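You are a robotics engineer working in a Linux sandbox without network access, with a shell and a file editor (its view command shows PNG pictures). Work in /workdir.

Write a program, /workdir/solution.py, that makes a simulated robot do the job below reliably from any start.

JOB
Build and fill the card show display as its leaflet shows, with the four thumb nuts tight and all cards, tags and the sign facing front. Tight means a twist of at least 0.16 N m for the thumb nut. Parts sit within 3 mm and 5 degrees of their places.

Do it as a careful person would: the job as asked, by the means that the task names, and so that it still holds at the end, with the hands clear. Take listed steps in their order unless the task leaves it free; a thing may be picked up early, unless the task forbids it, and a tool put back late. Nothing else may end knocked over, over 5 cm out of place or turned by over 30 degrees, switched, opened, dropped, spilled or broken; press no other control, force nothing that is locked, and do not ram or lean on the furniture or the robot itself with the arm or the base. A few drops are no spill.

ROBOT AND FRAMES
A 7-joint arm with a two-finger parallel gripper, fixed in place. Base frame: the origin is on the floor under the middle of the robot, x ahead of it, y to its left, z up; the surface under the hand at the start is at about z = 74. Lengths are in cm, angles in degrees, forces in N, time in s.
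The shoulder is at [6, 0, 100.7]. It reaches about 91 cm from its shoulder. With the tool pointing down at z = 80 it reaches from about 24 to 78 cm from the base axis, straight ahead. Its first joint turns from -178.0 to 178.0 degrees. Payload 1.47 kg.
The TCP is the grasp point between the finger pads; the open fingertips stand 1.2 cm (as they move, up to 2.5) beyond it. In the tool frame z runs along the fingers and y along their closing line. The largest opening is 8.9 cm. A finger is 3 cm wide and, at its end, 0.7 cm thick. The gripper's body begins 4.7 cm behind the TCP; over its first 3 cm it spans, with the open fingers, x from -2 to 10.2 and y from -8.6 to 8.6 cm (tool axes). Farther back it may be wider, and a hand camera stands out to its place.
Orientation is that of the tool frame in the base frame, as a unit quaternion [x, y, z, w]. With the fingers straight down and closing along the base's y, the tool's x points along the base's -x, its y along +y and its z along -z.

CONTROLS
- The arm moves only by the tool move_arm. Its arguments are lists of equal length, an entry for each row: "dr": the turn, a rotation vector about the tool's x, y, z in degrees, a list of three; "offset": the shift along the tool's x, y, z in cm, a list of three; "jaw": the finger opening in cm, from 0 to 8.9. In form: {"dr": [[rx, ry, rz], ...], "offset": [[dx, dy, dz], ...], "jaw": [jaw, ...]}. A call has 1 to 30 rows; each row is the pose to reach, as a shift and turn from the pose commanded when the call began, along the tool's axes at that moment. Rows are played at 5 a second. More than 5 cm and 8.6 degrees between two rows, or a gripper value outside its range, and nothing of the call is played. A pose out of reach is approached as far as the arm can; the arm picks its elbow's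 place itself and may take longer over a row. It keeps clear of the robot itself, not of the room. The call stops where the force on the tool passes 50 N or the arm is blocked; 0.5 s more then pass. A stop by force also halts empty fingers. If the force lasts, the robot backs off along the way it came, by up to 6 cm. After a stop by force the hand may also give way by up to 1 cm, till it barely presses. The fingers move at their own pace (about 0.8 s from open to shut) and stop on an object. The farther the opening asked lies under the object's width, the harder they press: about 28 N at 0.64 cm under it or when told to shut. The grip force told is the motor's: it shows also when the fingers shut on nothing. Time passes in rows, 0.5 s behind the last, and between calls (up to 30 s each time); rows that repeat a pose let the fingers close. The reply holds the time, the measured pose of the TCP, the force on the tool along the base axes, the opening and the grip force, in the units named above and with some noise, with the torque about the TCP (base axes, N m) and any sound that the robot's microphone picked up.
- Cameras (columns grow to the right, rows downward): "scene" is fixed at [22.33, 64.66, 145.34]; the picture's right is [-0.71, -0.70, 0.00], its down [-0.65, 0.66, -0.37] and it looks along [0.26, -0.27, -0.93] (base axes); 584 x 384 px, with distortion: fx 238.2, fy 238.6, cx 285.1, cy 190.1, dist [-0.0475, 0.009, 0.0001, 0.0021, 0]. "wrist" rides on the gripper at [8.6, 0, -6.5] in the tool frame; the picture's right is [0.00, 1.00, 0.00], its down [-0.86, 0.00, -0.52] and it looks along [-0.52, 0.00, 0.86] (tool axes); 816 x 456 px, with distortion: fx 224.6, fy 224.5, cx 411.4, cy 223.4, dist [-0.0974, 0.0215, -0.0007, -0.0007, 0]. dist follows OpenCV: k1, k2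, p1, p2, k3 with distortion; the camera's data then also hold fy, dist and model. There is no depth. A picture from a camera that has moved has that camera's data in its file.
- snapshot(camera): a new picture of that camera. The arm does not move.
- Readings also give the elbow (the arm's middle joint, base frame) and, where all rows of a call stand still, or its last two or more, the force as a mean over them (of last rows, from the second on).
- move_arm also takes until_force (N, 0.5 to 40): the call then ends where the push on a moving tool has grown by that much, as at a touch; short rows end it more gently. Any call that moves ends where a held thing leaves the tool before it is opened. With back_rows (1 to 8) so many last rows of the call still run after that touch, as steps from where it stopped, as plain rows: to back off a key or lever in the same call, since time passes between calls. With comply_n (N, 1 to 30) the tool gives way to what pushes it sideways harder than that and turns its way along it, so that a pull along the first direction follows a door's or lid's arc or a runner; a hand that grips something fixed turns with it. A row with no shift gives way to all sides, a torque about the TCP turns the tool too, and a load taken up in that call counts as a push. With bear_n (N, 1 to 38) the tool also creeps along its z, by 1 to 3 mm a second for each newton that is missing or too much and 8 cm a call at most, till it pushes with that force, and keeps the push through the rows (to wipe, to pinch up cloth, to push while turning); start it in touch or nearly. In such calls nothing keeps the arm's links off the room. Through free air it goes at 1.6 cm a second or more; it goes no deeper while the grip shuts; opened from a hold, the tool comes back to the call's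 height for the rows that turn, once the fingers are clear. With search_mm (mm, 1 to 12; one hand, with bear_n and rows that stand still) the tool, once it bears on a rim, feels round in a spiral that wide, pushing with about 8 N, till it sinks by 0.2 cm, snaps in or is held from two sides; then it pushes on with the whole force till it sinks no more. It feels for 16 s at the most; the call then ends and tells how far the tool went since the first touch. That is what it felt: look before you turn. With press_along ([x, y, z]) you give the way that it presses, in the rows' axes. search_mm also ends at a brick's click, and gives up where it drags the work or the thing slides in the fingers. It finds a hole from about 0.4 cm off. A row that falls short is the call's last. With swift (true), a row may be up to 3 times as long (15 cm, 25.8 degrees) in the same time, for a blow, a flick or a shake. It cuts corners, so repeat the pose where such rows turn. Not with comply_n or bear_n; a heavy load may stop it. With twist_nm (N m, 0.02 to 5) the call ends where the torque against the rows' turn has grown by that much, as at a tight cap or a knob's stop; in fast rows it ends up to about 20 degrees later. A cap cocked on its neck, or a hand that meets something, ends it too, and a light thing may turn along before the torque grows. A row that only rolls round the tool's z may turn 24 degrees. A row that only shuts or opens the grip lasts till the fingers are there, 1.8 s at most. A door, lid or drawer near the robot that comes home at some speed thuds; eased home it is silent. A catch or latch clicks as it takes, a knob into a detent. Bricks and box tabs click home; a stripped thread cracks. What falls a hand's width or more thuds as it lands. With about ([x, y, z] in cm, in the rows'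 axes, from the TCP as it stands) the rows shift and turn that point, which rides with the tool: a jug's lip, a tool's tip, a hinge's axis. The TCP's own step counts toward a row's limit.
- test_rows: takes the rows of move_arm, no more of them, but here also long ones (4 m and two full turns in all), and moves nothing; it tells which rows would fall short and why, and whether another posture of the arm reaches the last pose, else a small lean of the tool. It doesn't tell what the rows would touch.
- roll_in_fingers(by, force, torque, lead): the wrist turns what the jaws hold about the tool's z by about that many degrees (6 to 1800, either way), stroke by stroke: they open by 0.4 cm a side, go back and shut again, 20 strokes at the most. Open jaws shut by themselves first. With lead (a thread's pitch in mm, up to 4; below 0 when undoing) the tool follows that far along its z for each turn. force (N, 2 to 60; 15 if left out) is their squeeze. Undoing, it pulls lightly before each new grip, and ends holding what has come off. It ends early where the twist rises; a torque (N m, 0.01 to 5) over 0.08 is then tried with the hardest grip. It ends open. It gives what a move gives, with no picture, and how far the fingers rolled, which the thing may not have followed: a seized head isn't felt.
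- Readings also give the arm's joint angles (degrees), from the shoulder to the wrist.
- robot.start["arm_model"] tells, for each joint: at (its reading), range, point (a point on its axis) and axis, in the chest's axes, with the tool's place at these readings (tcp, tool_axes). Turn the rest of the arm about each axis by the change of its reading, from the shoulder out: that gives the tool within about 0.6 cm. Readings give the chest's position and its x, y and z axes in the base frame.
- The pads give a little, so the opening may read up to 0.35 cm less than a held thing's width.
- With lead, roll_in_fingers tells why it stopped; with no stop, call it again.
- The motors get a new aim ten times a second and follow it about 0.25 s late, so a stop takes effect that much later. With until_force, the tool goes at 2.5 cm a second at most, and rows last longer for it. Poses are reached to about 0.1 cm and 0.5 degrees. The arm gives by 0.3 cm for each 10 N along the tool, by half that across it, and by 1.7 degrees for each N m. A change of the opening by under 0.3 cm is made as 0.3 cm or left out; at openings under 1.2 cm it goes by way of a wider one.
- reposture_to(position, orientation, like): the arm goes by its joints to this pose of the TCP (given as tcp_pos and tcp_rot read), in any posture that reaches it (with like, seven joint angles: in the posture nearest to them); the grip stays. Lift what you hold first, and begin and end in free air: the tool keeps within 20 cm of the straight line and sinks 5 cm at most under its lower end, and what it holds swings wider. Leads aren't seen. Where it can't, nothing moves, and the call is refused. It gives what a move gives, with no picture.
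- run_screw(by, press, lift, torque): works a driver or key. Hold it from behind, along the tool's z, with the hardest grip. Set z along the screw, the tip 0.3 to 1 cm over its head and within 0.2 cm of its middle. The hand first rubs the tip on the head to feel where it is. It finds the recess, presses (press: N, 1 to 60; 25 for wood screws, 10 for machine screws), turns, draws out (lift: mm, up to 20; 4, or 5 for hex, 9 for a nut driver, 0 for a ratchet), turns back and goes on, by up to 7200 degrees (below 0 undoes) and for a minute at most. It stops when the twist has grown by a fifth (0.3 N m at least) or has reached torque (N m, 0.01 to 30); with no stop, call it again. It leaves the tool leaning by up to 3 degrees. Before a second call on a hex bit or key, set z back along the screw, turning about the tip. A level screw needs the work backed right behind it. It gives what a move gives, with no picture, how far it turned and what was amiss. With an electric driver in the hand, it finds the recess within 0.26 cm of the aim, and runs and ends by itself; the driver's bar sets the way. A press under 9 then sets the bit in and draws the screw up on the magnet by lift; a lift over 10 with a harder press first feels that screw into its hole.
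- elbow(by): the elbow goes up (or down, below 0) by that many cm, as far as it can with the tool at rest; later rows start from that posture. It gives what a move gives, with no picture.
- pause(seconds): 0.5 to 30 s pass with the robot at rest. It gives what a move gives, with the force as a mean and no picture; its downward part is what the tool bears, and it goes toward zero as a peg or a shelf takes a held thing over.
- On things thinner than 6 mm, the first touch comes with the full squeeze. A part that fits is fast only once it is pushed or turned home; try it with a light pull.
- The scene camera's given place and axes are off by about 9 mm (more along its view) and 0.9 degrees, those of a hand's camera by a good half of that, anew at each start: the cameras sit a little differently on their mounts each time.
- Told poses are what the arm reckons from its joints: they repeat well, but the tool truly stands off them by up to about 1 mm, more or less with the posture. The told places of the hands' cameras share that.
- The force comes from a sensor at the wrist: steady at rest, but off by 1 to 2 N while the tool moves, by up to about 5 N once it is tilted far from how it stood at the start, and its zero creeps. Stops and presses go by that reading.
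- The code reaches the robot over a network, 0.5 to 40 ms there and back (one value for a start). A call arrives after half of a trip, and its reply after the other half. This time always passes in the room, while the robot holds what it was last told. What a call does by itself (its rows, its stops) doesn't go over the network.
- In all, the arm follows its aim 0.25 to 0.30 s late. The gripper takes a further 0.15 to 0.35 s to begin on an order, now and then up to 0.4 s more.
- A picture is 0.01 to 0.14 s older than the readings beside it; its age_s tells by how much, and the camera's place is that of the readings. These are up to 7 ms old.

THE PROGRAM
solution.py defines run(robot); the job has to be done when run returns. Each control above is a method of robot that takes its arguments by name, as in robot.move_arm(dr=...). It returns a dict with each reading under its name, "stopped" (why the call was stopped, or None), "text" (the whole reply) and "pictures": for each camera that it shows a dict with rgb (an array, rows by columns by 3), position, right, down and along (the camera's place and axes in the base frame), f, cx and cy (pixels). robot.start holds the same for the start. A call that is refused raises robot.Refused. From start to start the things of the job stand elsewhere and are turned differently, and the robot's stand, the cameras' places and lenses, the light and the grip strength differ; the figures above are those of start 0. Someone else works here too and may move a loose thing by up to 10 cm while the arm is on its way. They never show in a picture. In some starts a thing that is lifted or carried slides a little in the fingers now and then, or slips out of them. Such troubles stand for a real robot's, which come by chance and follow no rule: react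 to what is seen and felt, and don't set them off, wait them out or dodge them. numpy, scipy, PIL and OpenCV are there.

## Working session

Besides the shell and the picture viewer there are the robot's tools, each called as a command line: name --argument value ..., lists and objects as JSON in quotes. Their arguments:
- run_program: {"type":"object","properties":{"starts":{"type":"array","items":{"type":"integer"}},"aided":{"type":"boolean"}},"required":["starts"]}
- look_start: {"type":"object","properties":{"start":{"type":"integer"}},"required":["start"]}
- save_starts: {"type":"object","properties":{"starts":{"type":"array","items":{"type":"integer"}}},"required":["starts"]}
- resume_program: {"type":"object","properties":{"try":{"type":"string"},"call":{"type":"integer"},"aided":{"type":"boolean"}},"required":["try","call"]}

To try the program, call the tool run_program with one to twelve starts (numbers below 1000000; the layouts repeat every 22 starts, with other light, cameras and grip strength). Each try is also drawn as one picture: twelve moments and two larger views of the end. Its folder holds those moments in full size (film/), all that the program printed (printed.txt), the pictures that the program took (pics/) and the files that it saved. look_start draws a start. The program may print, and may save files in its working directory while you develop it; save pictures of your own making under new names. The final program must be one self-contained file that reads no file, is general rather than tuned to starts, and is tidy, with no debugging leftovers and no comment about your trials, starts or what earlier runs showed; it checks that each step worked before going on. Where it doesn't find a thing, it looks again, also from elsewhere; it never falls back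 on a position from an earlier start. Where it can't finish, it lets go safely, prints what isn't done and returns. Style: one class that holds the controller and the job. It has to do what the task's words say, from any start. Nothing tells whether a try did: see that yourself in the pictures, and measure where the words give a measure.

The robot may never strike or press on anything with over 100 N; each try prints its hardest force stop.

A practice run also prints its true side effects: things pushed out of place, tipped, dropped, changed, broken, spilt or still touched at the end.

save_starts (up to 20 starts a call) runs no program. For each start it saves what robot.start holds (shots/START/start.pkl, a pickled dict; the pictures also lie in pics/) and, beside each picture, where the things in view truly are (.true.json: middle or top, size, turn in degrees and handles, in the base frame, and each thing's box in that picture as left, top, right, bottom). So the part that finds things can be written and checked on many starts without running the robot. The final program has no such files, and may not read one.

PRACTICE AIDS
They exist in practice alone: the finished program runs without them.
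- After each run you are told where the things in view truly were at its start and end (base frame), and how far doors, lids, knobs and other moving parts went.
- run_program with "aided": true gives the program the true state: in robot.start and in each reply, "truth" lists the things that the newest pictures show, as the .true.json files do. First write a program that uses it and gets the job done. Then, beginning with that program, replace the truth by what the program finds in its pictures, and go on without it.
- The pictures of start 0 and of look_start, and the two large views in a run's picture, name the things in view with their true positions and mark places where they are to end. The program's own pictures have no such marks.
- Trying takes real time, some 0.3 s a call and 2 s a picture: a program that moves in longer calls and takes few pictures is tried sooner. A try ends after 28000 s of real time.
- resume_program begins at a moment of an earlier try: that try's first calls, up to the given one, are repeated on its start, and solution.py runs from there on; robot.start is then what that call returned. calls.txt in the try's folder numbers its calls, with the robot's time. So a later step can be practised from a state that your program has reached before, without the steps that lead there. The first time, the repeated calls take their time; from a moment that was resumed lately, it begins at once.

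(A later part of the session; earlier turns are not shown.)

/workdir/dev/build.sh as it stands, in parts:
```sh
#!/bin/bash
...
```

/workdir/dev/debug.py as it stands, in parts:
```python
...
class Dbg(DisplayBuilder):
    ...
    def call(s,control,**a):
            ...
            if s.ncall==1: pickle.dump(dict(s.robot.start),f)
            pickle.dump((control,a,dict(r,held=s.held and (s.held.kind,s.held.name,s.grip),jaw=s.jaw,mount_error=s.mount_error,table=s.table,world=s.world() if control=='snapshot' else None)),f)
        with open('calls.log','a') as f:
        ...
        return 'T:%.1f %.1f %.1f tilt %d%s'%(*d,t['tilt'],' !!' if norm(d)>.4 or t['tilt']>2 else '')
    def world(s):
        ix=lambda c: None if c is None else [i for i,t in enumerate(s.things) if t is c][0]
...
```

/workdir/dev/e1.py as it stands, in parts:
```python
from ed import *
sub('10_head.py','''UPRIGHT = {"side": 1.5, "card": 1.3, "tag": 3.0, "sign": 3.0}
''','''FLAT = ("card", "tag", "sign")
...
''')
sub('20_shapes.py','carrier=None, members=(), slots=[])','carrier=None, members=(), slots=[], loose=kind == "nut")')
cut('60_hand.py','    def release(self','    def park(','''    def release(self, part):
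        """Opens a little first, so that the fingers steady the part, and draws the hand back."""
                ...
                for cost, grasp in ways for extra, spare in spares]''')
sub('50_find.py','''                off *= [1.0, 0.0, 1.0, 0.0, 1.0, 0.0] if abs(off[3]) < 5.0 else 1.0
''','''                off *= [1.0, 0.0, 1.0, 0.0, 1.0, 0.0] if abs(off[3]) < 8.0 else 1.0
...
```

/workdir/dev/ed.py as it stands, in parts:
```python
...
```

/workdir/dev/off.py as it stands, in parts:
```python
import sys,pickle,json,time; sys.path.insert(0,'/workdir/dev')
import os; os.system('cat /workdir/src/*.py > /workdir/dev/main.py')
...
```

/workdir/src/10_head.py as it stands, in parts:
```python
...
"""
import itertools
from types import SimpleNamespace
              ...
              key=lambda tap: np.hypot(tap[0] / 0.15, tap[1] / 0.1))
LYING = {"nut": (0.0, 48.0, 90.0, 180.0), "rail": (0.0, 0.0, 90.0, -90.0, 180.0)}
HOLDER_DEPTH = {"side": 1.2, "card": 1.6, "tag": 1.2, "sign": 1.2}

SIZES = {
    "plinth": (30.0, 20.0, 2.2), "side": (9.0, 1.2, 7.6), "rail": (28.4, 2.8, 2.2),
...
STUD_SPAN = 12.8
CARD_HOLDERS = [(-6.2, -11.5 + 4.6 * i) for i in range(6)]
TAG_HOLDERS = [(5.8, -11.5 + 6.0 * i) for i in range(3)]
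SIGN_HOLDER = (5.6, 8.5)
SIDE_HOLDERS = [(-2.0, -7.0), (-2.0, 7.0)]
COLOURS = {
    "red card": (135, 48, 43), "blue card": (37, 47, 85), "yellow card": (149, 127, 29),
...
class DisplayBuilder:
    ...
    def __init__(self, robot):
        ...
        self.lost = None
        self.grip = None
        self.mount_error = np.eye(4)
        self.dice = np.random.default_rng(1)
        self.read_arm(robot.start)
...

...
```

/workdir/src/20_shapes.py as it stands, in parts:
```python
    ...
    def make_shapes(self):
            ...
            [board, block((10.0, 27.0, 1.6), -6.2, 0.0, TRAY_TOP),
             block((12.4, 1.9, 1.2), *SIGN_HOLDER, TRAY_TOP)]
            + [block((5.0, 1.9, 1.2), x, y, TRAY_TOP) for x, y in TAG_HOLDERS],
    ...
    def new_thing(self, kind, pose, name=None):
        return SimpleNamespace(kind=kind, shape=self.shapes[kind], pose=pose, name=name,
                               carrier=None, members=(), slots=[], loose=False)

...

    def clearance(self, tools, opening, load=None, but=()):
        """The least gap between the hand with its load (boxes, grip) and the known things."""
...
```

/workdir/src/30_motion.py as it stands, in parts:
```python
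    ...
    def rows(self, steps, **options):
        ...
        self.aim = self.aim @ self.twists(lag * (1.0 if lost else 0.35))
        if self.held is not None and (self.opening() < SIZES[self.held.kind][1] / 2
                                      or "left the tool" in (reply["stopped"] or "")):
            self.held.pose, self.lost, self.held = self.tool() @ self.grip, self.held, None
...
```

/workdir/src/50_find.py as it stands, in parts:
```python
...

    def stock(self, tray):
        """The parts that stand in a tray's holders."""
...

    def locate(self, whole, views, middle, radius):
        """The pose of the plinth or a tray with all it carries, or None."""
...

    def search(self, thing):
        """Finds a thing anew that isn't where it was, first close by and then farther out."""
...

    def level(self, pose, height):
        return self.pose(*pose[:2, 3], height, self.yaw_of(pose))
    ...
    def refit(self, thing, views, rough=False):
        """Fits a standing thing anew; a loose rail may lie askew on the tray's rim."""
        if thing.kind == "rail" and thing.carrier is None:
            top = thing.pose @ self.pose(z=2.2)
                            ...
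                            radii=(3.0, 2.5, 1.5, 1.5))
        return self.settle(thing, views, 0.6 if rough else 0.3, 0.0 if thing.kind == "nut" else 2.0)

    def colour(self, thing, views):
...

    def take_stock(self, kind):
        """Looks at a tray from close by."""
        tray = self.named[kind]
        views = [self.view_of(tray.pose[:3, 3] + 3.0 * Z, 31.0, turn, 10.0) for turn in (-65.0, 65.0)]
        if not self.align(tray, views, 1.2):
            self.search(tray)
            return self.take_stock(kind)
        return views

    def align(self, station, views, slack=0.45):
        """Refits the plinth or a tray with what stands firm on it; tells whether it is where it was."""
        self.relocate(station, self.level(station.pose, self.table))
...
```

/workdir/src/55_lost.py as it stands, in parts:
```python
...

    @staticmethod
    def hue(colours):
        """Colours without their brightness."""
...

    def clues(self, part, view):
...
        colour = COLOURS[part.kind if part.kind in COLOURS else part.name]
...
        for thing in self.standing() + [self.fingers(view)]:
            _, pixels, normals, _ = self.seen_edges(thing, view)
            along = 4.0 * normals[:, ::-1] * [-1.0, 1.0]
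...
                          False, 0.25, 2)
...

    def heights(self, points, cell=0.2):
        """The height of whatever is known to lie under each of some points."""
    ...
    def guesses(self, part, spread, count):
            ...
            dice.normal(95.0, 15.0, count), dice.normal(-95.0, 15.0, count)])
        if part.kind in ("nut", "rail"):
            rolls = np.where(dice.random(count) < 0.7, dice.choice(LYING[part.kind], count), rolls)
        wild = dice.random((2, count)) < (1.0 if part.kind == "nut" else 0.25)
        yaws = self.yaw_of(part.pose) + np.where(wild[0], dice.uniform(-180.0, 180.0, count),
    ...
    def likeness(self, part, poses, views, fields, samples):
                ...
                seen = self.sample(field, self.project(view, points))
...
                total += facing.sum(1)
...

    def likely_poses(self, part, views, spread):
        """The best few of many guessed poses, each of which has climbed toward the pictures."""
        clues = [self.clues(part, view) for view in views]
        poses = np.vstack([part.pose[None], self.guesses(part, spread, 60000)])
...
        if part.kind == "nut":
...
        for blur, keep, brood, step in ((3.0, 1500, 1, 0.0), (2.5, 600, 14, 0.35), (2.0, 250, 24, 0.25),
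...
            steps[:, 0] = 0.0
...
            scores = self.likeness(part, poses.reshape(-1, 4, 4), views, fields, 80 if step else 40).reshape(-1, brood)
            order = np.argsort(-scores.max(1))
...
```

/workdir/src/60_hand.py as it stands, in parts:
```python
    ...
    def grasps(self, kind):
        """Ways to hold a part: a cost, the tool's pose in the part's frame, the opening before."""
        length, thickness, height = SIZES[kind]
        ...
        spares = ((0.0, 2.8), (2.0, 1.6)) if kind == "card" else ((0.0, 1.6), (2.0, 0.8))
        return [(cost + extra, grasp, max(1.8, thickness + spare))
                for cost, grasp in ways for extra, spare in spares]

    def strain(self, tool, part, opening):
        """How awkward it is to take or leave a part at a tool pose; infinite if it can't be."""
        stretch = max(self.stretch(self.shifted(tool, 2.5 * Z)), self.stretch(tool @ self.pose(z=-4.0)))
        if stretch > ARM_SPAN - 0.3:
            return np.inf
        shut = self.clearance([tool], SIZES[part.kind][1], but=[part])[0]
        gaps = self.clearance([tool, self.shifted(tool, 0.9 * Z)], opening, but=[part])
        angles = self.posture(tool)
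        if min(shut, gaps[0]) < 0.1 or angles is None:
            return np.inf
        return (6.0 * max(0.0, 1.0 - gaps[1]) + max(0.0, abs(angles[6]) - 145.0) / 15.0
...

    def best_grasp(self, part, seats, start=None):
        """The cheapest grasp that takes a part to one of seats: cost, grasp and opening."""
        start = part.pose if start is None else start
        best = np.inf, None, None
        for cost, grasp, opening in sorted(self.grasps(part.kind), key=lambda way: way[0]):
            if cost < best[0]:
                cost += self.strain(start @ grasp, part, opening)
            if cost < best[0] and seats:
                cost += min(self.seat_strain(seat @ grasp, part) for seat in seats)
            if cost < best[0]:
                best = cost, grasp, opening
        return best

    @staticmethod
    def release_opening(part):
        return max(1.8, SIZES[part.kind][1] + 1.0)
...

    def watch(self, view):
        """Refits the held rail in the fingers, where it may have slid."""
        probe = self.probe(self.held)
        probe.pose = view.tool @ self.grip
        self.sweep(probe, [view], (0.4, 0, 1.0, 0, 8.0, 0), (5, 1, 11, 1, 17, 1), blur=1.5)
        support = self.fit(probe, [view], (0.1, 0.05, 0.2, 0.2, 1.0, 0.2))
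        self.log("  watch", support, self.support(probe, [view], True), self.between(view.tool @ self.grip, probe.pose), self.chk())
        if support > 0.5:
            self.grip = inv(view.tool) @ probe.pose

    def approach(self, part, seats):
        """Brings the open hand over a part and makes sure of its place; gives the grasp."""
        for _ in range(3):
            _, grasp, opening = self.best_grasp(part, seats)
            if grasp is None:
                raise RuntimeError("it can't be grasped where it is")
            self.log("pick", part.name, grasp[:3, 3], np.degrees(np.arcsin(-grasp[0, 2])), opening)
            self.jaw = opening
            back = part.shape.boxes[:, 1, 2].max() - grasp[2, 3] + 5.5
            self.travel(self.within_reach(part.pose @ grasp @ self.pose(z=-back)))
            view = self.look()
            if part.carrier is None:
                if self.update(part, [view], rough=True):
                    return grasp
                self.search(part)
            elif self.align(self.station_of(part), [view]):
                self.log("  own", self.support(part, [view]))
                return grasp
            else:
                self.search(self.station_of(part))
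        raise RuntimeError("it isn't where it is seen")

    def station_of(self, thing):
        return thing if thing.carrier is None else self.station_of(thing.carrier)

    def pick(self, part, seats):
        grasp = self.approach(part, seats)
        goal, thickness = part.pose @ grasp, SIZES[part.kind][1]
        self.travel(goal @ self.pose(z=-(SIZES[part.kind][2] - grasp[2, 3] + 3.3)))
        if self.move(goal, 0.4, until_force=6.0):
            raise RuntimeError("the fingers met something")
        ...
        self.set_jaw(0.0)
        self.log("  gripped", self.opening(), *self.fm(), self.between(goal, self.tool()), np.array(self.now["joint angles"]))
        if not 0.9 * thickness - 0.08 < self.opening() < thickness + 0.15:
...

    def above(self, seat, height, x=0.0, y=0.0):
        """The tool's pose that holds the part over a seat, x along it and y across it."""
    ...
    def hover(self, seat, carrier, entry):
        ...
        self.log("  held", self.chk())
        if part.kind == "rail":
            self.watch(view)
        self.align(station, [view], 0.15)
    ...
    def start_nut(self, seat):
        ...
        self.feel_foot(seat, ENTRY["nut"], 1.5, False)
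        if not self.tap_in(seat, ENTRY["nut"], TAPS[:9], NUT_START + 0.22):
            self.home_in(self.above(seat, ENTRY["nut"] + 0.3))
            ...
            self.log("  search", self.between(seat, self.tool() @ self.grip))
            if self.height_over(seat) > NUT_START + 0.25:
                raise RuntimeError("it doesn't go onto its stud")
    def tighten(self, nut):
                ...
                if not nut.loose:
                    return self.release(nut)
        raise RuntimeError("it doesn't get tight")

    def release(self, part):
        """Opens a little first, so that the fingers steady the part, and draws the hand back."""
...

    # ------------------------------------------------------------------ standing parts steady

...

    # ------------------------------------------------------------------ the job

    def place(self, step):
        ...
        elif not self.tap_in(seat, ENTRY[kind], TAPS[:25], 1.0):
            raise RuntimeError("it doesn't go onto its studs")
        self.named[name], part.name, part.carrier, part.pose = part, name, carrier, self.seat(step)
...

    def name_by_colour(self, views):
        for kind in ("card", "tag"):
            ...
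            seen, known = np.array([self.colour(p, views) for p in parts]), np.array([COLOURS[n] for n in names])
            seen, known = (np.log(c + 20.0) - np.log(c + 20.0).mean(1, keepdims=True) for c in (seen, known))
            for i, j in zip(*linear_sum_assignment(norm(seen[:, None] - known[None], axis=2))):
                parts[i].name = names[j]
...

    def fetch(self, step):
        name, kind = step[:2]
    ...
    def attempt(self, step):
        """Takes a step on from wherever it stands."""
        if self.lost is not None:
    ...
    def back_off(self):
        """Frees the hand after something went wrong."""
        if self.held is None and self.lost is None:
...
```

View /workdir/view/a.png

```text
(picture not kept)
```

```bash
cd /workdir/dev; cat > /tmp/e.py <<'EOF'
import sys; sys.path.insert(0,'/workdir/dev')
from ed import *
cut('55_lost.py','    def clues','    def heights','''    def clues(self, part, view):
        """A view's edge field and how like the part's each pixel's colour is, known things left out."""
        colour = COLOURS[part.kind if part.kind in COLOURS else part.name]
        unlike = (norm(self.hue(view.image) - self.hue(colour), axis=2) / (0.09 + 0.2 * norm(self.hue(colour)))) ** 2
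        unlike += (np.log((view.image.mean(2) + 20.0) / (np.mean(colour) + 20.0)) / 0.8) ** 2
        alike, strange = np.exp(-unlike / 2).astype(np.float32), np.ones(unlike.shape, np.float32)
        for thing in self.standing() + [self.fingers(view)]:
            _, pixels, normals, _ = self.seen_edges(thing, view)
            along = 4.0 * normals[:, ::-1] * [-1.0, 1.0]
            cv2.polylines(strange, list(np.rint(np.stack([pixels - along, pixels + along], 1)).astype(np.int32)),
                          False, 0.25, 2)
            if len(pixels) and thing.shape is part.shape and part.kind not in FLAT:
                cv2.fillConvexPoly(alike, cv2.convexHull(np.rint(pixels).astype(np.int32)), 0.0)
        return np.dstack([self.edge_field(view.image, view.faint, 0.5) * strange[..., None], alike])

''')
sub('55_lost.py','''                found += (facing * (seen[..., 0] * (v * v - u * u) - seen[..., 1] * 2 * u * v)
                          / (u * u + v * v + 1e-6) * self.sample(field, self.project(view, inner))[..., 2]).sum(1)''',
'''                edge = (seen[..., 0] * (v * v - u * u) - seen[..., 1] * 2 * u * v) / (u * u + v * v + 1e-6)
                alike = self.sample(field, self.project(view, inner))[..., 2]
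                found += (facing * (edge * (0.25 + 0.75 * alike) + (0.5 if part.kind == "nut" else 0.1) * alike)).sum(1)''')
cut('55_lost.py','    def likely_poses',None,'''    def likely_poses(self, part, views, spread):
        """The best few of many guessed poses, each of which has climbed toward the pictures."""
        clues = [self.clues(part, view) for view in views]
        poses = np.vstack([part.pose[None], self.guesses(part, spread, 60000)])
        middle = self.weight_point(part)
        freedom = np.repeat([1.0, 140.0 / max(SIZES[part.kind])], 3)
        if part.kind == "nut":
            freedom[2:5] = 0.0
        for blur, keep, brood, step in ((3.0, 1500, 1, 0.0), (2.5, 600, 14, 0.35), (2.0, 250, 24, 0.25),
                                        (1.5, 100, 40, 0.15), (1.0, 50, 60, 0.1), (1.0, 16, 60, 0.05)):
            fields = [cv2.GaussianBlur(field, (0, 0), blur) for field in clues]
            steps = self.dice.normal(0.0, step, (len(poses), brood, 6)) * freedom
            steps[:, 0] = 0.0
            moves = self.twists(steps.reshape(-1, 6)).reshape(-1, brood, 4, 4)
            places = (poses[:, :3, :3] @ middle + poses[:, :3, 3])[:, None] + steps[..., :3]
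            poses = moves @ poses[:, None]
            poses[..., :3, 3] = places - poses[..., :3, :3] @ middle
            scores = self.likeness(part, poses.reshape(-1, 4, 4), views, fields, 80 if step else 40).reshape(-1, brood)
            order = np.argsort(-scores.max(1))
            best = order, scores.argmax(1)[order]
            sorts = np.rint(np.c_[places[best] / 0.7, 2.5 * poses[best][:, :3, 2]])
            first = np.sort(np.unique(sorts, axis=0, return_index=True)[1])[:keep]
            poses, scores = poses[best][first], scores[best][first]
        return poses, scores
''')
EOF
python3 /tmp/e.py; sed -i "s/sup=b.fit(q,views,(.3,.3,.3,5,5,5),pose@b.pose(\*b.weight_point(p)),(2.,1.5,1.5))/sup=b.fit(q,views,(.3,.3,.1,1,1,8) if p.kind=='nut' else (.3,.3,.3,5,5,5),b.pose(*b.carry(pose,b.weight_point(p))),(3.,2.,1.5,1.5))/" t3.py; time python3 t3.py nut
```

```text
0 0 nut 3.6s i 2 sup 0.93 sc 0.90 tilt 0 | (array([-9.5, -6.3,  0. ]), 0) [0.82 0.84 0.93 0.89]
0 1 nut 3.5s i 2 sup 0.92 sc 0.90 tilt 2 | (array([-5.1, -6.4,  0. ]), 0) [0.76 0.91 0.92 0.82]
0 2 nut 3.5s i 2 sup 0.87 sc 0.81 tilt 180 | (array([ 0.1, -0.1,  0. ]), 180) [0.72 0.87 0.87 0.73]
3 0 nut 3.5s i 9 sup 0.45 sc 0.52 tilt 30 | (array([0.3, 0.3, 0.2]), 90) [0.34 0.39 0.38 0.36]
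3 1 nut 3.6s i 0 sup 0.93 sc 0.88 tilt 0 | (array([-11.7, -10.9,   0.4]), 90) [0.93 0.71 0.75 0.77]
3 2 nut 3.6s i 0 sup 0.64 sc 0.57 tilt 91 | (array([-7.5, -8.7,  0. ]), 90) [0.64 0.34 0.28 0.34]
6 0 nut 3.6s i 2 sup 0.74 sc 0.62 tilt 53 | (array([-10. ,  -9.5,  -0.3]), 0) [0.72 0.73 0.74 0.33]
6 1 nut 3.6s i 1 sup 0.85 sc 0.83 tilt 0 | (array([-13.5, -13.9,   0. ]), 0) [0.8  0.85 0.75 0.7 ]
6 2 nut 3.5s i 1 sup 0.84 sc 0.88 tilt 0 | (array([ 0., -0.,  0.]), 0) [0.76 0.84 0.73 0.75]
9 0 nut 3.4s i 0 sup 0.81 sc 0.78 tilt 179 | (array([ 0.4, -2.8, -0.1]), 0) [0.81 0.64 0.6  0.68]
13 0 nut 3.6s i 0 sup 0.74 sc 0.69 tilt 49 | (array([-13. , -14.5,  -0.3]), 0) [0.74 0.75 0.76 0.74]
13 1 nut 3.5s i 1 sup 0.89 sc 0.91 tilt 0 | (array([-0. , -0.1,  0. ]), 0) [0.78 0.89 0.89 0.79]
13 2 nut 3.5s i 3 sup 0.89 sc 0.90 tilt 0 | (array([-3.5, -3.4,  0. ]), 0) [0.78 0.8  0.87 0.89]
real	0m59.889s
user	0m59.867s
sys	0m2.677s
```

```bash
cd /workdir/dev; cp -r ../src ../src_ctx5; cat > /tmp/e.py <<'EOF'
import sys; sys.path.insert(0,'/workdir/dev')
from ed import *
# ---- head
sub('10_head.py','''LYING = {"nut": (0.0, 48.0, 90.0, 180.0), "rail": (0.0, 0.0, 90.0, -90.0, 180.0)}
''','''LYING = {"nut": (0.0, 48.0, 90.0, 180.0), "rail": (0.0, 0.0, 90.0, -90.0, 180.0)}
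PRINT = {"tag": ((0.35, 0.85), (0.0, 0.0)), "sign": ((0.48, 0.88), (0.0, 0.0)),
         "card": ((0.05, 0.95), (0.66, 0.8))}
''','''CARD_HOLDERS = [(-6.2, -11.5 + 4.6 * i) for i in range(6)]
TAG_HOLDERS = [(5.8, -11.5 + 6.0 * i) for i in range(3)]
SIGN_HOLDER = (5.6, 8.5)
SIDE_HOLDERS = [(-2.0, -7.0), (-2.0, 7.0)]
''','''HOLDERS = {
    "card": [(-6.2, -11.5 + 4.6 * i) for i in range(6)], "tag": [(5.8, -11.5 + 6.0 * i) for i in range(3)],
    "sign": [(5.6, 8.5)], "side": [(-2.0, -7.0), (-2.0, 7.0)],
}
''','''        self.grip = None
''','''        self.grip = None
        self.width = 0.0
''')
sub('20_shapes.py','SIDE_HOLDERS','HOLDERS["side"]','*SIGN_HOLDER','*HOLDERS["sign"][0]','TAG_HOLDERS','HOLDERS["tag"]','CARD_HOLDERS','HOLDERS["card"]',
 'members=(), slots=[], loose','members=(), loose')
cut('20_shapes.py','    def clearance(',None,'''    def gaps(self, tools, placed, world):
        """For each tool pose, the least gap between boxes that ride with it and boxes that stand."""
        own, (middle, axes, half) = self.solids(placed), self.solids(world)
        gaps = []
        for tool in tools:
            own_axes = tool[:3, :3] @ own[1]
            apart = middle[None] - self.carry(tool, own[0])[:, None]
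            cosines = np.abs(own_axes.transpose(0, 2, 1)[:, None] @ axes[None])
            first = np.abs(apart @ own_axes) - own[2][:, None] - (cosines * half[:, None]).sum(3)
            second = (np.abs(apart.transpose(1, 0, 2) @ axes).transpose(1, 0, 2) - half
                      - (cosines * own[2][:, None, :, None]).sum(2))
            gaps.append(np.maximum(first.max(2), second.max(2)).min())
        return np.array(gaps)

    def world(self, *but):
        """The boxes and poses of the table and of the things that stand."""
        slab = np.array([((-150.0, -150.0, -9.0), (150.0, 150.0, 0.0))])
        return [(t.shape.boxes, t.pose) for t in self.standing(*but)] + [(slab, self.pose(z=self.table))]

    def clearance(self, tools, opening, load=None, but=()):
        """The least gap between the hand with its load (boxes, grip) and the known things."""
        return self.gaps(tools, [(self.hand_boxes(opening), np.eye(4))] + ([load] if load else []), self.world(*but))

''')
sub('30_motion.py','self.opening() < SIZES[self.held.kind][1] / 2\n                                      or','self.opening() < self.width / 2 or')
# ---- find
cut('50_find.py','    def stock(','    def locate(','''    def holder_slots(self, kind):
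        """The tray whose holders take a kind of part, and the parts' poses on it."""
        return ("kit tray" if kind == "side" else "card tray",
                [self.pose(x, y, TRAY_TOP, 90.0 * (kind == "side")) for x, y in HOLDERS.get(kind, [])])

    def stock(self, station):
        """The parts that stand in a tray's holders at first."""
        return [self.new_thing(kind, station.pose @ slot) for kind in HOLDERS
                for tray, slots in [self.holder_slots(kind)] for slot in slots if tray == station.kind]

''')
cut('50_find.py','    def search(','    def level(','''    def search(self, station):
        """Finds the plinth or a tray anew, first close by where it was and then farther out."""
        self.log("SEARCH", station.name)
        point = station.pose[:3, 3]
        for radius, distance, turns in ((14.0, 32.0, (-60.0, 60.0)), (30.0, 38.0, (0.0, 120.0, -120.0))):
            views = [self.view_of(point, distance, turn, 10.0) for turn in turns]
            pose = self.locate(self.group(station, self.carried(station)), views, point, radius)
            if pose is not None:
                return self.relocate(station, pose)
        raise RuntimeError(f"the {station.name} can't be found")

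''')
cut('50_find.py','    def take_stock(','    def align(','''    def take_stock(self, kind):
        """Looks at a tray from close by."""
        tray = self.named[kind]
        for _ in range(3):
            views = [self.view_of(tray.pose[:3, 3] + 3.0 * Z, 31.0, turn, 10.0) for turn in (-65.0, 65.0)]
            if self.align(tray, views, 1.2):
                return views
            self.search(tray)
        raise RuntimeError(f"the {kind} isn't where it is seen")

''')
EOF
python3 /tmp/e.py; sed -i 's/def world(s):/def snapshot_world(s):/; s/world=s.world() if/world=s.snapshot_world() if/' debug.py; grep -n "world" debug.py | cut -c1-80; tail -20 ../src/50_find.py
```

```text
17:            pickle.dump((control,a,dict(r,held=s.held and (s.held.kind,s.held
39:    def snapshot_world(s):
                station.pose = self.locate(self.group(station, self.stock(station)), views,
                                           self.around(30.0, 28.0, 0.0), 72.0)
                if station.pose is not None:
                    self.add_thing(station, kind)
            if len(self.named) == 3:
                break
        else:
            raise RuntimeError("the plinth and the two trays weren't all found")
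        for kind in ("card tray", "kit tray"):
            for part in self.stock(self.named[kind]):
                self.add_thing(part).carrier = self.named[kind]
        self.add_thing(self.find_leaflet(views))
        self.calibrate(views)
        self.name_by_colour(self.take_stock("card tray"))
        views = self.take_stock("kit tray")
        for kind, count in (("rail", 2), ("nut", 4)):
            for part in self.loose_parts(kind, views, self.named["kit tray"].pose[:3, 3], 24.0, count):
                self.add_thing(part)
                self.log(kind, self.support(part, views), self.between(self.named["kit tray"].pose, part.pose), part.pose[:3, 3])
```

```bash
cd /workdir/dev; cat > /tmp/e.py <<'EOF'
import sys; sys.path.insert(0,'/workdir/dev')
from ed import *
sub('10_head.py','''LYING = {"nut": (0.0, 48.0, 90.0, 180.0), "rail": (0.0, 0.0, 90.0, -90.0, 180.0)}
''','''HOME = {"rail": 1.0, "nut": NUT_START + 0.25}
LYING = {"nut": (0.0, 48.0, 90.0, 180.0), "rail": (0.0,)}
CORES = {"nut": ((-1.25, -0.5, 0.5), (1.25, 0.5, 1.5)), "side": ((1.5, -0.6, 3.6), (4.5, 0.6, 7.6))}
''')
sub('55_lost.py','''        if part.kind in ("nut", "rail"):
            rolls = np.where(dice.random(count) < 0.7, dice.choice(LYING[part.kind], count), rolls)
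''','''        if part.kind in LYING:
            rolls = dice.choice(LYING[part.kind], count)
''','''    def likely_poses(self, part, views, spread):
        """The best few of many guessed poses, each of which has climbed toward the pictures."""
        clues = [self.clues(part, view) for view in views]
''','''    def likely_poses(self, part, views, clues, spread):
        """The best few of many guessed poses, each of which has climbed toward the pictures."""
''','(1.0, 50, 60, 0.1), (1.0, 16, 60, 0.05)','(1.0, 60, 60, 0.1), (1.0, 30, 60, 0.05)','''            poses, scores = poses[best][first], scores[best][first]
        return poses, scores
''','''            poses = poses[best][first]
        return list(poses)

    def likeliest(self, part, views, spread, hints):
        """A stand-in at the pose that the pictures bear out best, and its support."""
        clues, found = [self.clues(part, view) for view in views], []
        fields = [cv2.GaussianBlur(field, (0, 0), 1.0) for field in clues]
        middle, tilt = self.weight_point(part), 2.5 if part.kind == "nut" else 5.0
        others = [self.carry(t.pose, middle) for t in self.standing() if t.kind == part.kind]
        for pose in hints + [part.pose] + self.likely_poses(part, views, clues, spread):
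            probe = self.probe(part)
            probe.pose = pose
            support = self.fit(probe, views, (0.3, 0.3, 0.2, tilt, tilt, 6.0),
                               self.pose(*self.carry(pose, middle)), (3.0, 2.0, 1.5, 1.5))
            if all(norm(self.carry(probe.pose, middle) - other) > 1.0 for other in others):
                score = support + self.likeness(part, probe.pose[None], views, fields, 200)[0]
                found.append((score + 0.03 * probe.pose[2, 2], support, probe))
        self.log("  likeliest", [(round(f[0], 2), round(f[1], 2), int(np.degrees(np.arccos(f[2].pose[2, 2])))) for f in sorted(found, key=lambda f: -f[0])[:6]])
        return max(found, key=lambda option: option[0], default=(0.0, 0.0, part))[1:]

    def bedded(self, part, pose):
        """The pose, laid level where the part seems to lie flat on level ground."""
        axis = np.abs(pose[2, :3]).argmax()
        up = pose[:3, axis] * np.sign(pose[2, axis])
        middle = self.pose(*self.carry(pose, self.weight_point(part)))
        level = middle @ self.twists(np.r_[0.0, 0.0, 0.0, np.degrees(np.cross(up, Z))]) @ inv(middle) @ pose
        points = self.carry(level, part.shape.edges[:, :3])
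        gaps = (points[:, 2] - self.heights(points))[points[:, 2] < points[:, 2].min() + 0.05]
        if up[2] > np.cos(np.radians(9.0)) and np.ptp(gaps) < 0.1 and abs(gaps.min()) < 0.35:
            return self.shifted(level, -gaps.min() * Z)
        return pose

    def misprint(self, probe, views):
        """How badly the print on a flat part's faces agrees with its pose."""
        length, thickness, height = SIZES[probe.kind]
        levels, total = np.linspace(0.08, 0.92, 15), 0.0
        for view in views:
            sight = self.carry(inv(probe.pose), self.camera(view)[:3, 3]) - height / 2 * Z
            points = self.carry(probe.pose, np.stack(np.broadcast_arrays(
                np.linspace(-0.35, 0.35, 40) * length, np.sign(sight[1]) * thickness / 2,
                levels[:, None] * height), -1))
            shown = ~self.hidden(view, points.reshape(-1, 3), probe).reshape(len(levels), -1).any(1)
            grey = np.log(self.sample(view.image, self.project(view, points)).mean(2) + 10.0)
            ink = np.minimum(1.0, (grey - cv2.blur(grey, (15, 1))).std(1) / 0.08)
            low, high = PRINT[probe.kind][int(sight[1] > 0.0)]
            total += (shown * (ink - (low < levels) * (levels < high)) ** 2).mean() * (sight[1] / norm(sight)) ** 2
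        return total

    def turned_right(self, part, pose, views):
        """Of the poses with the same outline, the one that the print and the former pose speak for."""
        if part.kind == "nut":
            return pose @ self.pose(yaw=np.degrees(np.arctan2(-pose[2, 0], pose[2, 1])))
        if part.kind not in FLAT:
            return pose
        middle, options = self.pose(z=SIZES[part.kind][2] / 2), []
        for yaw, roll in itertools.product((0.0, 180.0), repeat=2):
            probe = self.probe(part)
            probe.pose = pose @ middle @ self.pose(yaw=yaw, roll=roll) @ inv(middle)
            kept = (probe.pose[:3, :3] * part.pose[:3, :3]).sum(0) @ (0.03, 0.0, 0.015)
            options.append((self.misprint(probe, views) - kept, probe.pose))
        self.log("  print", np.array([option[0] for option in options]))
        return min(options, key=lambda option: option[0])[1]

    def free_slots(self, kind, part):
        """The tray with a kind's holders, and the slots in it that hold nothing but this part."""
        name, slots = self.holder_slots(kind)
        tray = self.named[name]
        return tray, [slot for slot in slots
                      if all(norm((tray.pose @ slot - t.pose)[:3, 3]) > 1.5 for t in self.standing(part))]

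    def sits_in(self, part, seat):
        x, y, z = self.between(seat, part.pose)[:3]
        along, up = (seat[:3, :3].T @ part.pose[:3, axis] for axis in (0, 2))
        return (np.hypot(x, y) < 0.4 and -0.4 < z < HOME.get(part.kind, 0.3) and up[2] > 0.985
                and (part.kind == "nut" or along[0] > 0.998))

    def find_lost(self, step):
        """Finds the part that isn't where it was: in its seat, in a holder or wherever it fell."""
        part, self.jaw = self.lost, OPEN
        point = np.r_[part.pose[:2, 3], self.table + 1.0 + SIZES[part.kind][2] / 2]
        self.log("LOST", part.name or part.kind, point)
        for distance, spread, turns in ((26.0, 5.0, (-110.0, 0.0, 110.0)), (40.0, 14.0, (-135.0, -45.0, 45.0, 135.0))):
            views = [self.view_of(point, distance, turn, 10.0) for turn in turns]
            for station in map(self.named.get, STATIONS):
                if norm(station.pose[:2, 3] - point[:2]) < 22.0:
                    self.align(station, views, 1.2)
            tray, slots = self.free_slots(part.kind, part)
            hints = [self.seat(step)] + [tray.pose @ slot for slot in slots]
            if part.kind in LYING:
                hints += [other.pose for other in self.loose_parts(part.kind, views, point, 5.0 + 2.0 * spread, 1)]
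            _, probe = self.likeliest(part, views, spread, hints)
            close = self.sights(probe, 3)
            support, probe = self.likeliest(probe, close, 0.7, hints)
            if support > 0.55:
                break
        else:
            raise RuntimeError("it can't be found")
        part.pose = self.turned_right(part, self.bedded(part, probe.pose), close + views)
        part.carrier = self.lost = None
        self.log("  found", support, int(np.degrees(np.arccos(part.pose[2, 2]))), self.chk(part))
        for slot, yaw in itertools.product(slots, (0.0, 180.0)):
            if self.sits_in(part, tray.pose @ slot @ self.pose(yaw=yaw)):
                part.pose, part.carrier = tray.pose @ slot @ self.pose(yaw=yaw), tray
        if any(self.sits_in(part, seat) for seat in self.twins(part.kind, self.seat(step))):
            self.take_as_placed(part, step)

''')
# ---- hand
sub('60_hand.py','''        """Ways to hold a part: a cost, the tool's pose in the part's frame, the opening before."""''','''        """The usual ways to hold a part: the tool's pose in its frame, its width, the opening before."""''',
'''        return [(cost + extra, grasp, max(1.8, thickness + spare))
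                for cost, grasp in ways for extra, spare in spares]''','''        return [SimpleNamespace(cost=cost + extra, pose=pose, width=thickness, opening=max(1.8, thickness + spare))
                for cost, pose in ways for extra, spare in spares]''',
'''    def strain(self, tool, part, opening):''','''    def strain(self, tool, part, opening, width=None):''',
'''        if stretch > ARM_SPAN - 0.3:
            return np.inf
        shut = self.clearance([tool], SIZES[part.kind][1], but=[part])[0]
        gaps = self.clearance([tool, self.shifted(tool, 0.9 * Z)], opening, but=[part])
        angles = self.posture(tool)
        if min(shut, gaps[0]) < 0.1 or angles is None:
''','''        if stretch > ARM_SPAN - 0.3 or tool[2, 2] > -0.2 or abs(tool[2, 1]) > 0.7:
            return np.inf
        shut = self.clearance([tool], width or SIZES[part.kind][1], but=[part])[0]
        gaps = self.clearance([tool, self.shifted(tool, 0.9 * Z)], opening, but=[part])
        angles = self.posture(tool) if min(shut, gaps[0]) >= 0.1 else None
        if angles is None:
''')
cut('60_hand.py','    def best_grasp','    @staticmethod\n    def release_opening','''    def best_grasp(self, part, seats, start=None):
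        """The cost of the cheapest usual grasp that takes a part to one of seats, and that grasp."""
        start = part.pose if start is None else start
        best = np.inf, None
        for grasp in sorted(self.grasps(part.kind), key=lambda grasp: grasp.cost):
            cost = grasp.cost
            if cost < best[0]:
                cost += self.strain(start @ grasp.pose, part, grasp.opening)
            if cost < best[0] and seats:
                cost += min(self.seat_strain(seat @ grasp.pose, part) for seat in seats)
            if cost < best[0]:
                best = cost, grasp
        return best

''')
cut('60_hand.py','    def watch','    def above','''    def watch(self, view):
        """Refits the held part in the fingers, where it may have slid or swung."""
        probe, tips = self.probe(self.held), view.tool @ self.pose(z=self.fingertip(self.width) - 0.3)
        probe.pose = view.tool @ self.grip
        self.sweep(probe, [view], (0.4, 0, 1.0, 0, 10.0, 0), (5, 1, 11, 1, 21, 1), tips, 1.5)
        support = self.fit(probe, [view], (0.1, 0.05, 0.2, 0.2, 1.0, 0.2), tips)
        self.log("  watch", support, self.support(probe, [view], True), self.between(view.tool @ self.grip, probe.pose), self.chk())
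        if support > 0.5:
            self.grip = inv(view.tool) @ probe.pose

    def station_of(self, thing):
        return thing if thing.carrier is None else self.station_of(thing.carrier)

    def behind(self, part, grasp):
        """How far a part reaches back from the TCP in a grasp."""
        return -self.carry(inv(grasp.pose), part.shape.edges[:, :3])[:, 2].min()

    def approach(self, part, grasp):
        """Brings the open hand over a part and makes sure of its place."""
        self.log("pick", part.name, grasp.pose[:3, 3], -(part.pose @ grasp.pose)[2, :3], grasp.width, grasp.opening)
        self.jaw = grasp.opening
        back = self.behind(part, grasp) + 5.5 + STUD_LENGTH * (part.kind == "side")
        self.travel(self.within_reach(part.pose @ grasp.pose @ self.pose(z=-back)))
        view = self.look()
        if part.carrier is None and not self.update(part, [view], rough=True):
            self.lost = part
            raise RuntimeError("it isn't where it was")
        if part.carrier is not None and not self.align(self.station_of(part), [view]):
            self.search(self.station_of(part))
            raise RuntimeError("its tray isn't where it was")

    def feel_ground(self, goal, grasp):
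        """The goal, at the height where the shut fingertips just clear what the part lies on."""
        if not self.slide(-1.2 * Z, 0.05, until_force=2.5):
            return goal
        growth = (self.fingertip(grasp.width) - self.fingertip(grasp.opening)) * -goal[2, 2]
        self.log("  ground", self.tool()[2, 3] + growth + 0.05 - goal[2, 3], *self.fm())
        return self.shifted(goal, (self.tool()[2, 3] + growth + 0.05 - goal[2, 3]) * Z)

    def pick(self, part, grasp):
        self.approach(part, grasp)
        goal = part.pose @ grasp.pose
        thin = part.carrier is None and self.clearance([self.shifted(goal, -0.15 * Z)], grasp.width, but=[part])[0] < 0.0
        self.travel(goal @ self.pose(z=-self.behind(part, grasp) - 3.3))
        missed = self.move(self.shifted(goal, 0.5 * thin * Z), 0.4, until_force=6.0)
        if not missed:
            goal = self.feel_ground(goal, grasp) if thin else goal
            self.home_in(goal)
            self.set_jaw(0.0)
            self.log("  gripped", self.opening(), *self.fm(), self.between(goal, self.tool()), np.array(self.now["joint angles"]))
            missed = not 0.9 * grasp.width - 0.08 < self.opening() < grasp.width + 0.15
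        if missed:
            self.set_jaw(grasp.opening)
            self.move(self.within_reach(self.aim @ self.pose(z=-4.0)), 1.0)
            self.lost = part
            raise RuntimeError("the fingers missed it")
        slip = self.between(self.tool(), goal) * [1.0, 0.0, 1.0, 0.0, 1.0, 0.0]
        self.held, self.grip, self.width, part.carrier = part, self.twists(slip) @ inv(grasp.pose), grasp.width, None
        self.slide((HOLDER_DEPTH.get(part.kind, 0.5) + 0.8) * Z, 0.2, comply_n=2.0)
        self.log("  lifted", self.opening(), *self.fm(), self.chk())

''')
sub('60_hand.py','''        if part.kind == "rail":
            self.watch(view)''','''        if part.kind == "rail" or self.width != SIZES[part.kind][1]:
            self.watch(view)''',
'''TAPS[:9], NUT_START + 0.22)''','''TAPS[:9], HOME["nut"])''','''self.height_over(seat) > NUT_START + 0.25''','''self.height_over(seat) > HOME["nut"]''',
'''                    return self.release(nut)''','''                    return self.release(nut, SIZES["nut"][1])''')
cut('60_hand.py','    def release(self','    # ------------------------------------------------------------------ standing parts','''    def release(self, part, width):
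        """Opens a little first, so that the fingers steady the part, and draws the hand back."""
        self.held = None
        if part.kind in HOLDER_DEPTH:
            self.set_jaw(width + 0.3)
            self.call("pause", seconds=0.5)
        self.set_jaw(np.clip(width + 1.0, 1.8, OPEN))
        self.move(self.within_reach(self.aim @ self.pose(z=-7.0 if part.kind == "side" else -4.0)), 1.0)

''')
s=open('/workdir/src/60_hand.py').read(); i=s.index('    # ------------------------------------------------------------------ the job')
nbc=s[s.index('    def name_by_colour'):s.index('    def fetch')]
open('/workdir/src/60_hand.py','w').write(s[:i])
sub('50_find.py','    def take_stock(',nbc.replace('''            seen, known = (np.log(c + 20.0) - np.log(c + 20.0).mean(1, keepdims=True) for c in (seen, known))
''','').replace('norm(seen[:, None] - known[None], axis=2)','norm(self.hue(seen)[:, None] - self.hue(known), axis=2)')+'    def take_stock(')
sub('50_find.py','''        """Fits a standing thing anew; a loose rail may lie askew on the tray's rim."""
''','''        """Fits a loose part anew; a rail may lie askew on the tray's rim."""
''','''        return self.settle(thing, views, 0.6 if rough else 0.3, 0.0 if thing.kind == "nut" else 2.0)
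''','''        if thing.kind == "rail" or thing.kind == "nut" and thing.pose[2, 2] > 0.99:
            return self.settle(thing, views, 0.6 if rough else 0.3, 0.0 if thing.kind == "nut" else 2.0)
        return self.fit(thing, views, (0.1, 0.1, 0.03, 0.3, 0.3, 1.0),
                        self.pose(*self.carry(thing.pose, self.weight_point(thing))))
''')
sub('10_head.py','''        self.width = 0.0
''','''        self.width = 0.0
        self.detour = None
''')
EOF
python3 /tmp/e.py
cat > ../src/65_detour.py <<'EOF'
    # ------------------------------------------------------------------ detours
    # A part that no usual grasp takes to its seat is first set down elsewhere, turned as needed.

    def odd_grasps(self, part):
        """Ways to hold a part between any two opposite faces, at any angle."""
        low, high = np.array(CORES.get(part.kind, part.shape.boxes[0]))
        own, grasps = [(part.shape.boxes, np.eye(4))], []
        pad = np.stack(np.meshgrid(np.arange(-1.475, 1.5, 0.05), 0.0, np.arange(-2.975, 0.0, 0.05)), -1).reshape(-1, 3)
        for axis in np.flatnonzero(high - low < 8.2):
            width, (closing, first, second) = (high - low)[axis], np.roll(np.eye(3), -axis, axis=0)
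            ticks = [(a - 0.7, a + 0.06, b - 0.06, b + 0.7) if b - a < 1.6 else np.linspace(a + 0.3, b - 0.3, 7)
                     for a, b in zip(low, high)]
            ticks[axis] = [(low + high)[axis] / 2]
            opening = np.clip(width + 1.1, 1.8, OPEN)
            hands = [[(self.hand_boxes(gap), self.pose(z=-back))] for gap, back in ((width + 0.1, 0.0), (opening, 2.5))]
            for angle, corner, side in itertools.product(np.radians(range(0, 360, 15)), itertools.product(*ticks),
                                                         (1.5, -1.5)):
                tips, ahead = np.eye(4), np.cos(angle) * first + np.sin(angle) * second
                tips[:3] = np.c_[np.cross(closing, ahead), closing, ahead, corner + side * np.cross(closing, ahead)]
                points = self.carry(tips, pad)
                touched = points[((points > low) & (points < high)).all(1)]
                if len(touched) < 16:
                    continue
                cost = 6.0 + 20.0 / np.sqrt(len(touched)) + 0.4 * norm(touched.mean(0) - self.weight_point(part))
                poses = [tips @ self.pose(z=-self.fingertip(width), yaw=yaw) for yaw in (0.0, 180.0)]
                grasps += [SimpleNamespace(cost=cost, pose=pose, width=width, opening=opening) for pose in poses
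                           if all(self.gaps([pose], hand, own)[0] > 0.02 for hand in hands)]
        return grasps

    def stood(self, part, **turn):
        """The pose, so turned, in which a part stands over the origin."""
        pose = self.pose(**turn)
        points = self.carry(pose, part.shape.edges[:, :3])
        return self.shifted(pose, -np.r_[(points.min(0) + points.max(0))[:2] / 2, points[:, 2].min()])

    def free_spots(self, tray):
        """The two places on a tray with the most room round them."""
        grid = np.stack(np.meshgrid(np.arange(-12.5, 12.6, 0.5), np.arange(-15.5, 15.6, 0.5), TRAY_TOP), -1)[:, :, 0]
        bare = np.abs(self.heights(self.carry(tray.pose, grid)) - self.table - TRAY_TOP) < 0.3
        room, spots = cv2.distanceTransform(bare.astype(np.uint8), cv2.DIST_L2, 5), []
        for _ in range(2):
            spots.append(grid.reshape(-1, 3)[room.argmax()])
            room[norm(grid - spots[-1], axis=2) < 7.0] = 0.0
        return spots

    def rests(self, part):
        """Where a part can be left: on which tray, in which pose there, and how deep in a slot."""
        rests = []
        slot_kinds = [(part.kind, 0.0)] + [("tag", 90.0), ("tag", -90.0)] * (part.kind == "sign")
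        for (kind, pitch), yaw in itertools.product(slot_kinds, (0.0, 180.0)):
            tray, slots = self.free_slots(kind, part)
            rests += [SimpleNamespace(tray=tray, pose=slot @ self.stood(part, yaw=yaw, pitch=pitch),
                                      depth=HOLDER_DEPTH[kind]) for slot in slots]
        rolls = {"nut": (0.0, 90.0), "rail": (0.0,)}.get(part.kind, (90.0, -90.0))
        for tray in map(self.named.get, STATIONS[1:]):
            for spot, roll, yaw in itertools.product(self.free_spots(tray), rolls, range(0, 360, 45)):
                pose = self.pose(*spot + 0.3 * (part.kind == "nut") * Z) @ self.stood(part, yaw=yaw, roll=roll)
                lifted = self.shifted(tray.pose @ pose, 0.7 * Z)
                if self.gaps([lifted], [(part.shape.boxes, np.eye(4))], self.world(part))[0] > 0.5:
                    rests.append(SimpleNamespace(tray=tray, pose=pose, depth=0.0))
        return rests

    def lean_costs(self, tools):
        """A rough cost of many tool poses, from how they lean; infinite near the table."""
        lean, roll = np.degrees(np.arccos(-tools[..., 2, 2].clip(-1.0, 1.0))), 57.3 * np.abs(tools[..., 2, 1])
        boxes = self.hand_boxes(OPEN)[[0, 1, -3, -1]]
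        boxes[:2, :, 1] = 0.0
        upward = tools[..., 2, None, None, :3]
        lowest = tools[..., 2, 3] + (upward * boxes).min(-2).sum(-1).min(-1)
        return np.where((lean < 76.0) & (roll < 35.0) & (lowest > self.table), (lean / 30.0) ** 2 + (roll / 12.0) ** 2, np.inf)

    def detour_strain(self, part, pose, grasp):
        tool = self.shifted(pose @ grasp.pose, 0.08 * Z)
        if self.clearance([tool @ self.pose(z=-back) for back in (3.0, 7.0)], grasp.opening, but=[part]).min() < 0.3:
            return np.inf
        return self.strain(tool, part, grasp.opening, grasp.width)

    def plan_detour(self, part, seats):
        """The first grasp and rest of the cheapest chain of them that ends in a usual grasp.

        Strains are worked out only for the chain that looks best, till one holds up.
        """
        grasps, rests = self.grasps(part.kind) + self.odd_grasps(part), self.rests(part)
        starts = self.twins(part.kind, part.pose)[::3]
        poses = np.array([rest.tray.pose @ rest.pose for rest in rests] + starts)
        costs = self.lean_costs(poses[:, None] @ np.array([grasp.pose for grasp in grasps])) + 2.0
        fees = np.array([grasp.cost for grasp in grasps]) + 10.0 + self.dice.random(len(grasps))
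        finish, checked = np.array([self.best_grasp(part, seats, pose)[0] for pose in poses[:len(rests)]]), set()
        for _ in range(3000 * bool(rests)):
            arrivals, value = [], finish
            for _ in range(3):
                arrivals.append(costs[:len(rests)] + value[:, None])
                departures = costs + arrivals[-1].min(0) + fees
                value = np.minimum(finish, departures[:len(rests)].min(1))
            place, chain = len(rests) + departures[len(rests):].min(1).argmin(), []
            if np.isinf(departures[place].min()):
                break
            for arrival in arrivals[::-1]:
                onward = costs[place] + arrival.min(0) + fees
                if chain and finish[place] <= onward.min():
                    break
                chain += [(place, onward.argmin()), (arrival[:, onward.argmin()].argmin(), onward.argmin())]
                place = chain[-1][0]
            if checked.issuperset(chain):
                self.log("  plan", len(checked), [(p, round(costs[p, g], 1), round(fees[g], 1), grasps[g].width) for p, g in chain], finish[place])
                part.pose = poses[chain[0][0]]
                return grasps[chain[0][1]], rests[chain[1][0]]
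            for place, grasp in set(chain) - checked:
                costs[place, grasp] += self.detour_strain(part, poses[place], grasps[grasp]) - 2.0
                checked.add((place, grasp))
        raise RuntimeError("it can't be grasped where it is")

    def put(self, rest):
        """Sets the held part down on a rest; where it has come to lie is then to be seen."""
        part = self.held
        seat = self.hover(lambda: rest.tray.pose @ rest.pose, rest.tray, rest.depth)
        if rest.depth:
            self.slot_in(seat, rest.depth)
        elif not self.slide(-5.0 * Z, 0.1, until_force=3.0):
            raise RuntimeError("the tray isn't felt")
        part.pose = self.tool() @ self.grip
        self.release(part, self.width)
        self.travel(self.vantage(self.carry(part.pose, self.weight_point(part)), 26.0))
        self.lost = part

EOF
cat > ../src/70_job.py <<'EOF'
    # ------------------------------------------------------------------ the job

    def take_as_placed(self, part, step):
        self.named[step[0]], part.name, part.carrier, part.pose = part, step[0], self.named[step[2]], self.seat(step)
        part.loose = part.kind in FLAT + ("nut",)

    def place(self, step):
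        part, kind = self.held, step[1]
        seat = self.hover(lambda: self.seat(step), self.named[step[2]], ENTRY[kind])
        if kind == "nut":
            self.start_nut(seat)
        elif kind != "rail":
            self.slot_in(seat, ENTRY[kind])
        elif not self.tap_in(seat, ENTRY[kind], TAPS[:25], HOME[kind]):
            raise RuntimeError("it doesn't go onto its studs")
        self.take_as_placed(part, step)
        if kind in FLAT:
            foot = self.between(part.pose, self.tool() @ self.grip)[1]
            part.pose = part.pose @ self.pose(y=np.clip(0.0, foot - PLAY / 2, foot + PLAY / 2))
        self.release(part, self.width)

    def fetch(self, step):
        """Picks a step's part up, for its seat or else for a detour."""
        name, kind = step[:2]
        if np.abs(self.now["joint angles"])[[2, 4]].max() > 60.0:
            self.unwind(self.bearing(self.tool()))
        seats = [] if kind == "nut" else self.twins(kind, self.seat(step))
        parts = [t for t in self.things if t.kind == kind and t.name in (None, name)]
        if not parts:
            self.lost = self.add_thing(self.new_thing(kind, self.named["kit tray"].pose))
            return
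        part = min(parts, key=lambda t: self.best_grasp(t, seats)[0] - 100.0 * t.loose)
        grasp, self.detour = self.best_grasp(part, seats)[1], None
        if grasp is None:
            grasp, self.detour = self.plan_detour(part, seats)
        self.pick(part, grasp)

    def attempt(self, step):
        """Takes a step on from wherever it stands."""
        for _ in range(20):
            if self.lost is not None:
                self.find_lost(step)
            elif step[0] in self.named:
                part = self.named[step[0]]
                if part.kind == "nut" and part.loose:
                    self.tighten(part)
                return self.inspect(part)
            elif self.held is None:
                self.fetch(step)
            elif self.detour is None:
                self.place(step)
            else:
                self.put(self.detour)
        raise RuntimeError("it doesn't come to stand right")

    def back_off(self):
        """Frees the hand after something went wrong."""
        if self.held is None and self.lost is None:
            self.set_jaw(min(OPEN, self.opening() + 1.2 * (self.jaw == 0.0)))
        self.move(self.within_reach(self.shifted(self.tool(), 4.0 * Z)), 1.0)

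    def do(self, step):
        self.log("STEP", step[0])
        for tries_left in range(7, -1, -1):
            try:
                return self.attempt(step)
            except RuntimeError as trouble:
                self.log("RETRY", trouble, self.trouble())
                if not tries_left:
                    raise
                self.back_off()

    def let_go(self):
        """Sets down what the hand holds: on the handiest rest, or else right where it is."""
        part = self.held
        grasp = SimpleNamespace(pose=inv(self.grip), width=self.width, opening=min(OPEN, self.width + 1.0))
        rests = sorted(self.rests(part), key=lambda rest: self.detour_strain(part, rest.tray.pose @ rest.pose, grasp))
        for rest in rests[:2]:
            with contextlib.suppress(RuntimeError):
                if self.held is not None:
                    self.put(rest)
        if self.held is not None:
            self.slide((self.table - self.aim[2, 3]) * Z, 0.3, until_force=3.0)
            self.release(part, self.width)

    def run(self):
        """Takes the leaflet's steps, looks the filled display over once more and stands clear."""
        undone = [step[0] for step in STEPS]
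        try:
            self.explore()
            for step in STEPS:
                self.do(step)
                undone.remove(step[0])
            for step in STEPS:
                if step[1] in FLAT:
                    undone = [step[0]]
                    self.do(step)
        except RuntimeError as trouble:
            print(f"Not done: {', '.join(undone)}. At the first of these, {trouble}.")
        else:
            print("The display is built and filled.")
        with contextlib.suppress(RuntimeError):
            if self.held is not None:
                self.let_go()
        with contextlib.suppress(RuntimeError):
            self.unwind(25.0)
EOF
cat > ../src/90_run.py <<'EOF'


def run(robot):
    DisplayBuilder(robot).run()
EOF
sed -i 's/^import itertools$/import contextlib\nimport itertools/' ../src/10_head.py; ./build.sh && python3 -m pyflakes ../solution.py; wc -l ../solution.py
```

```text
1899 ../solution.py
python3.13: No module named pyflakes
```

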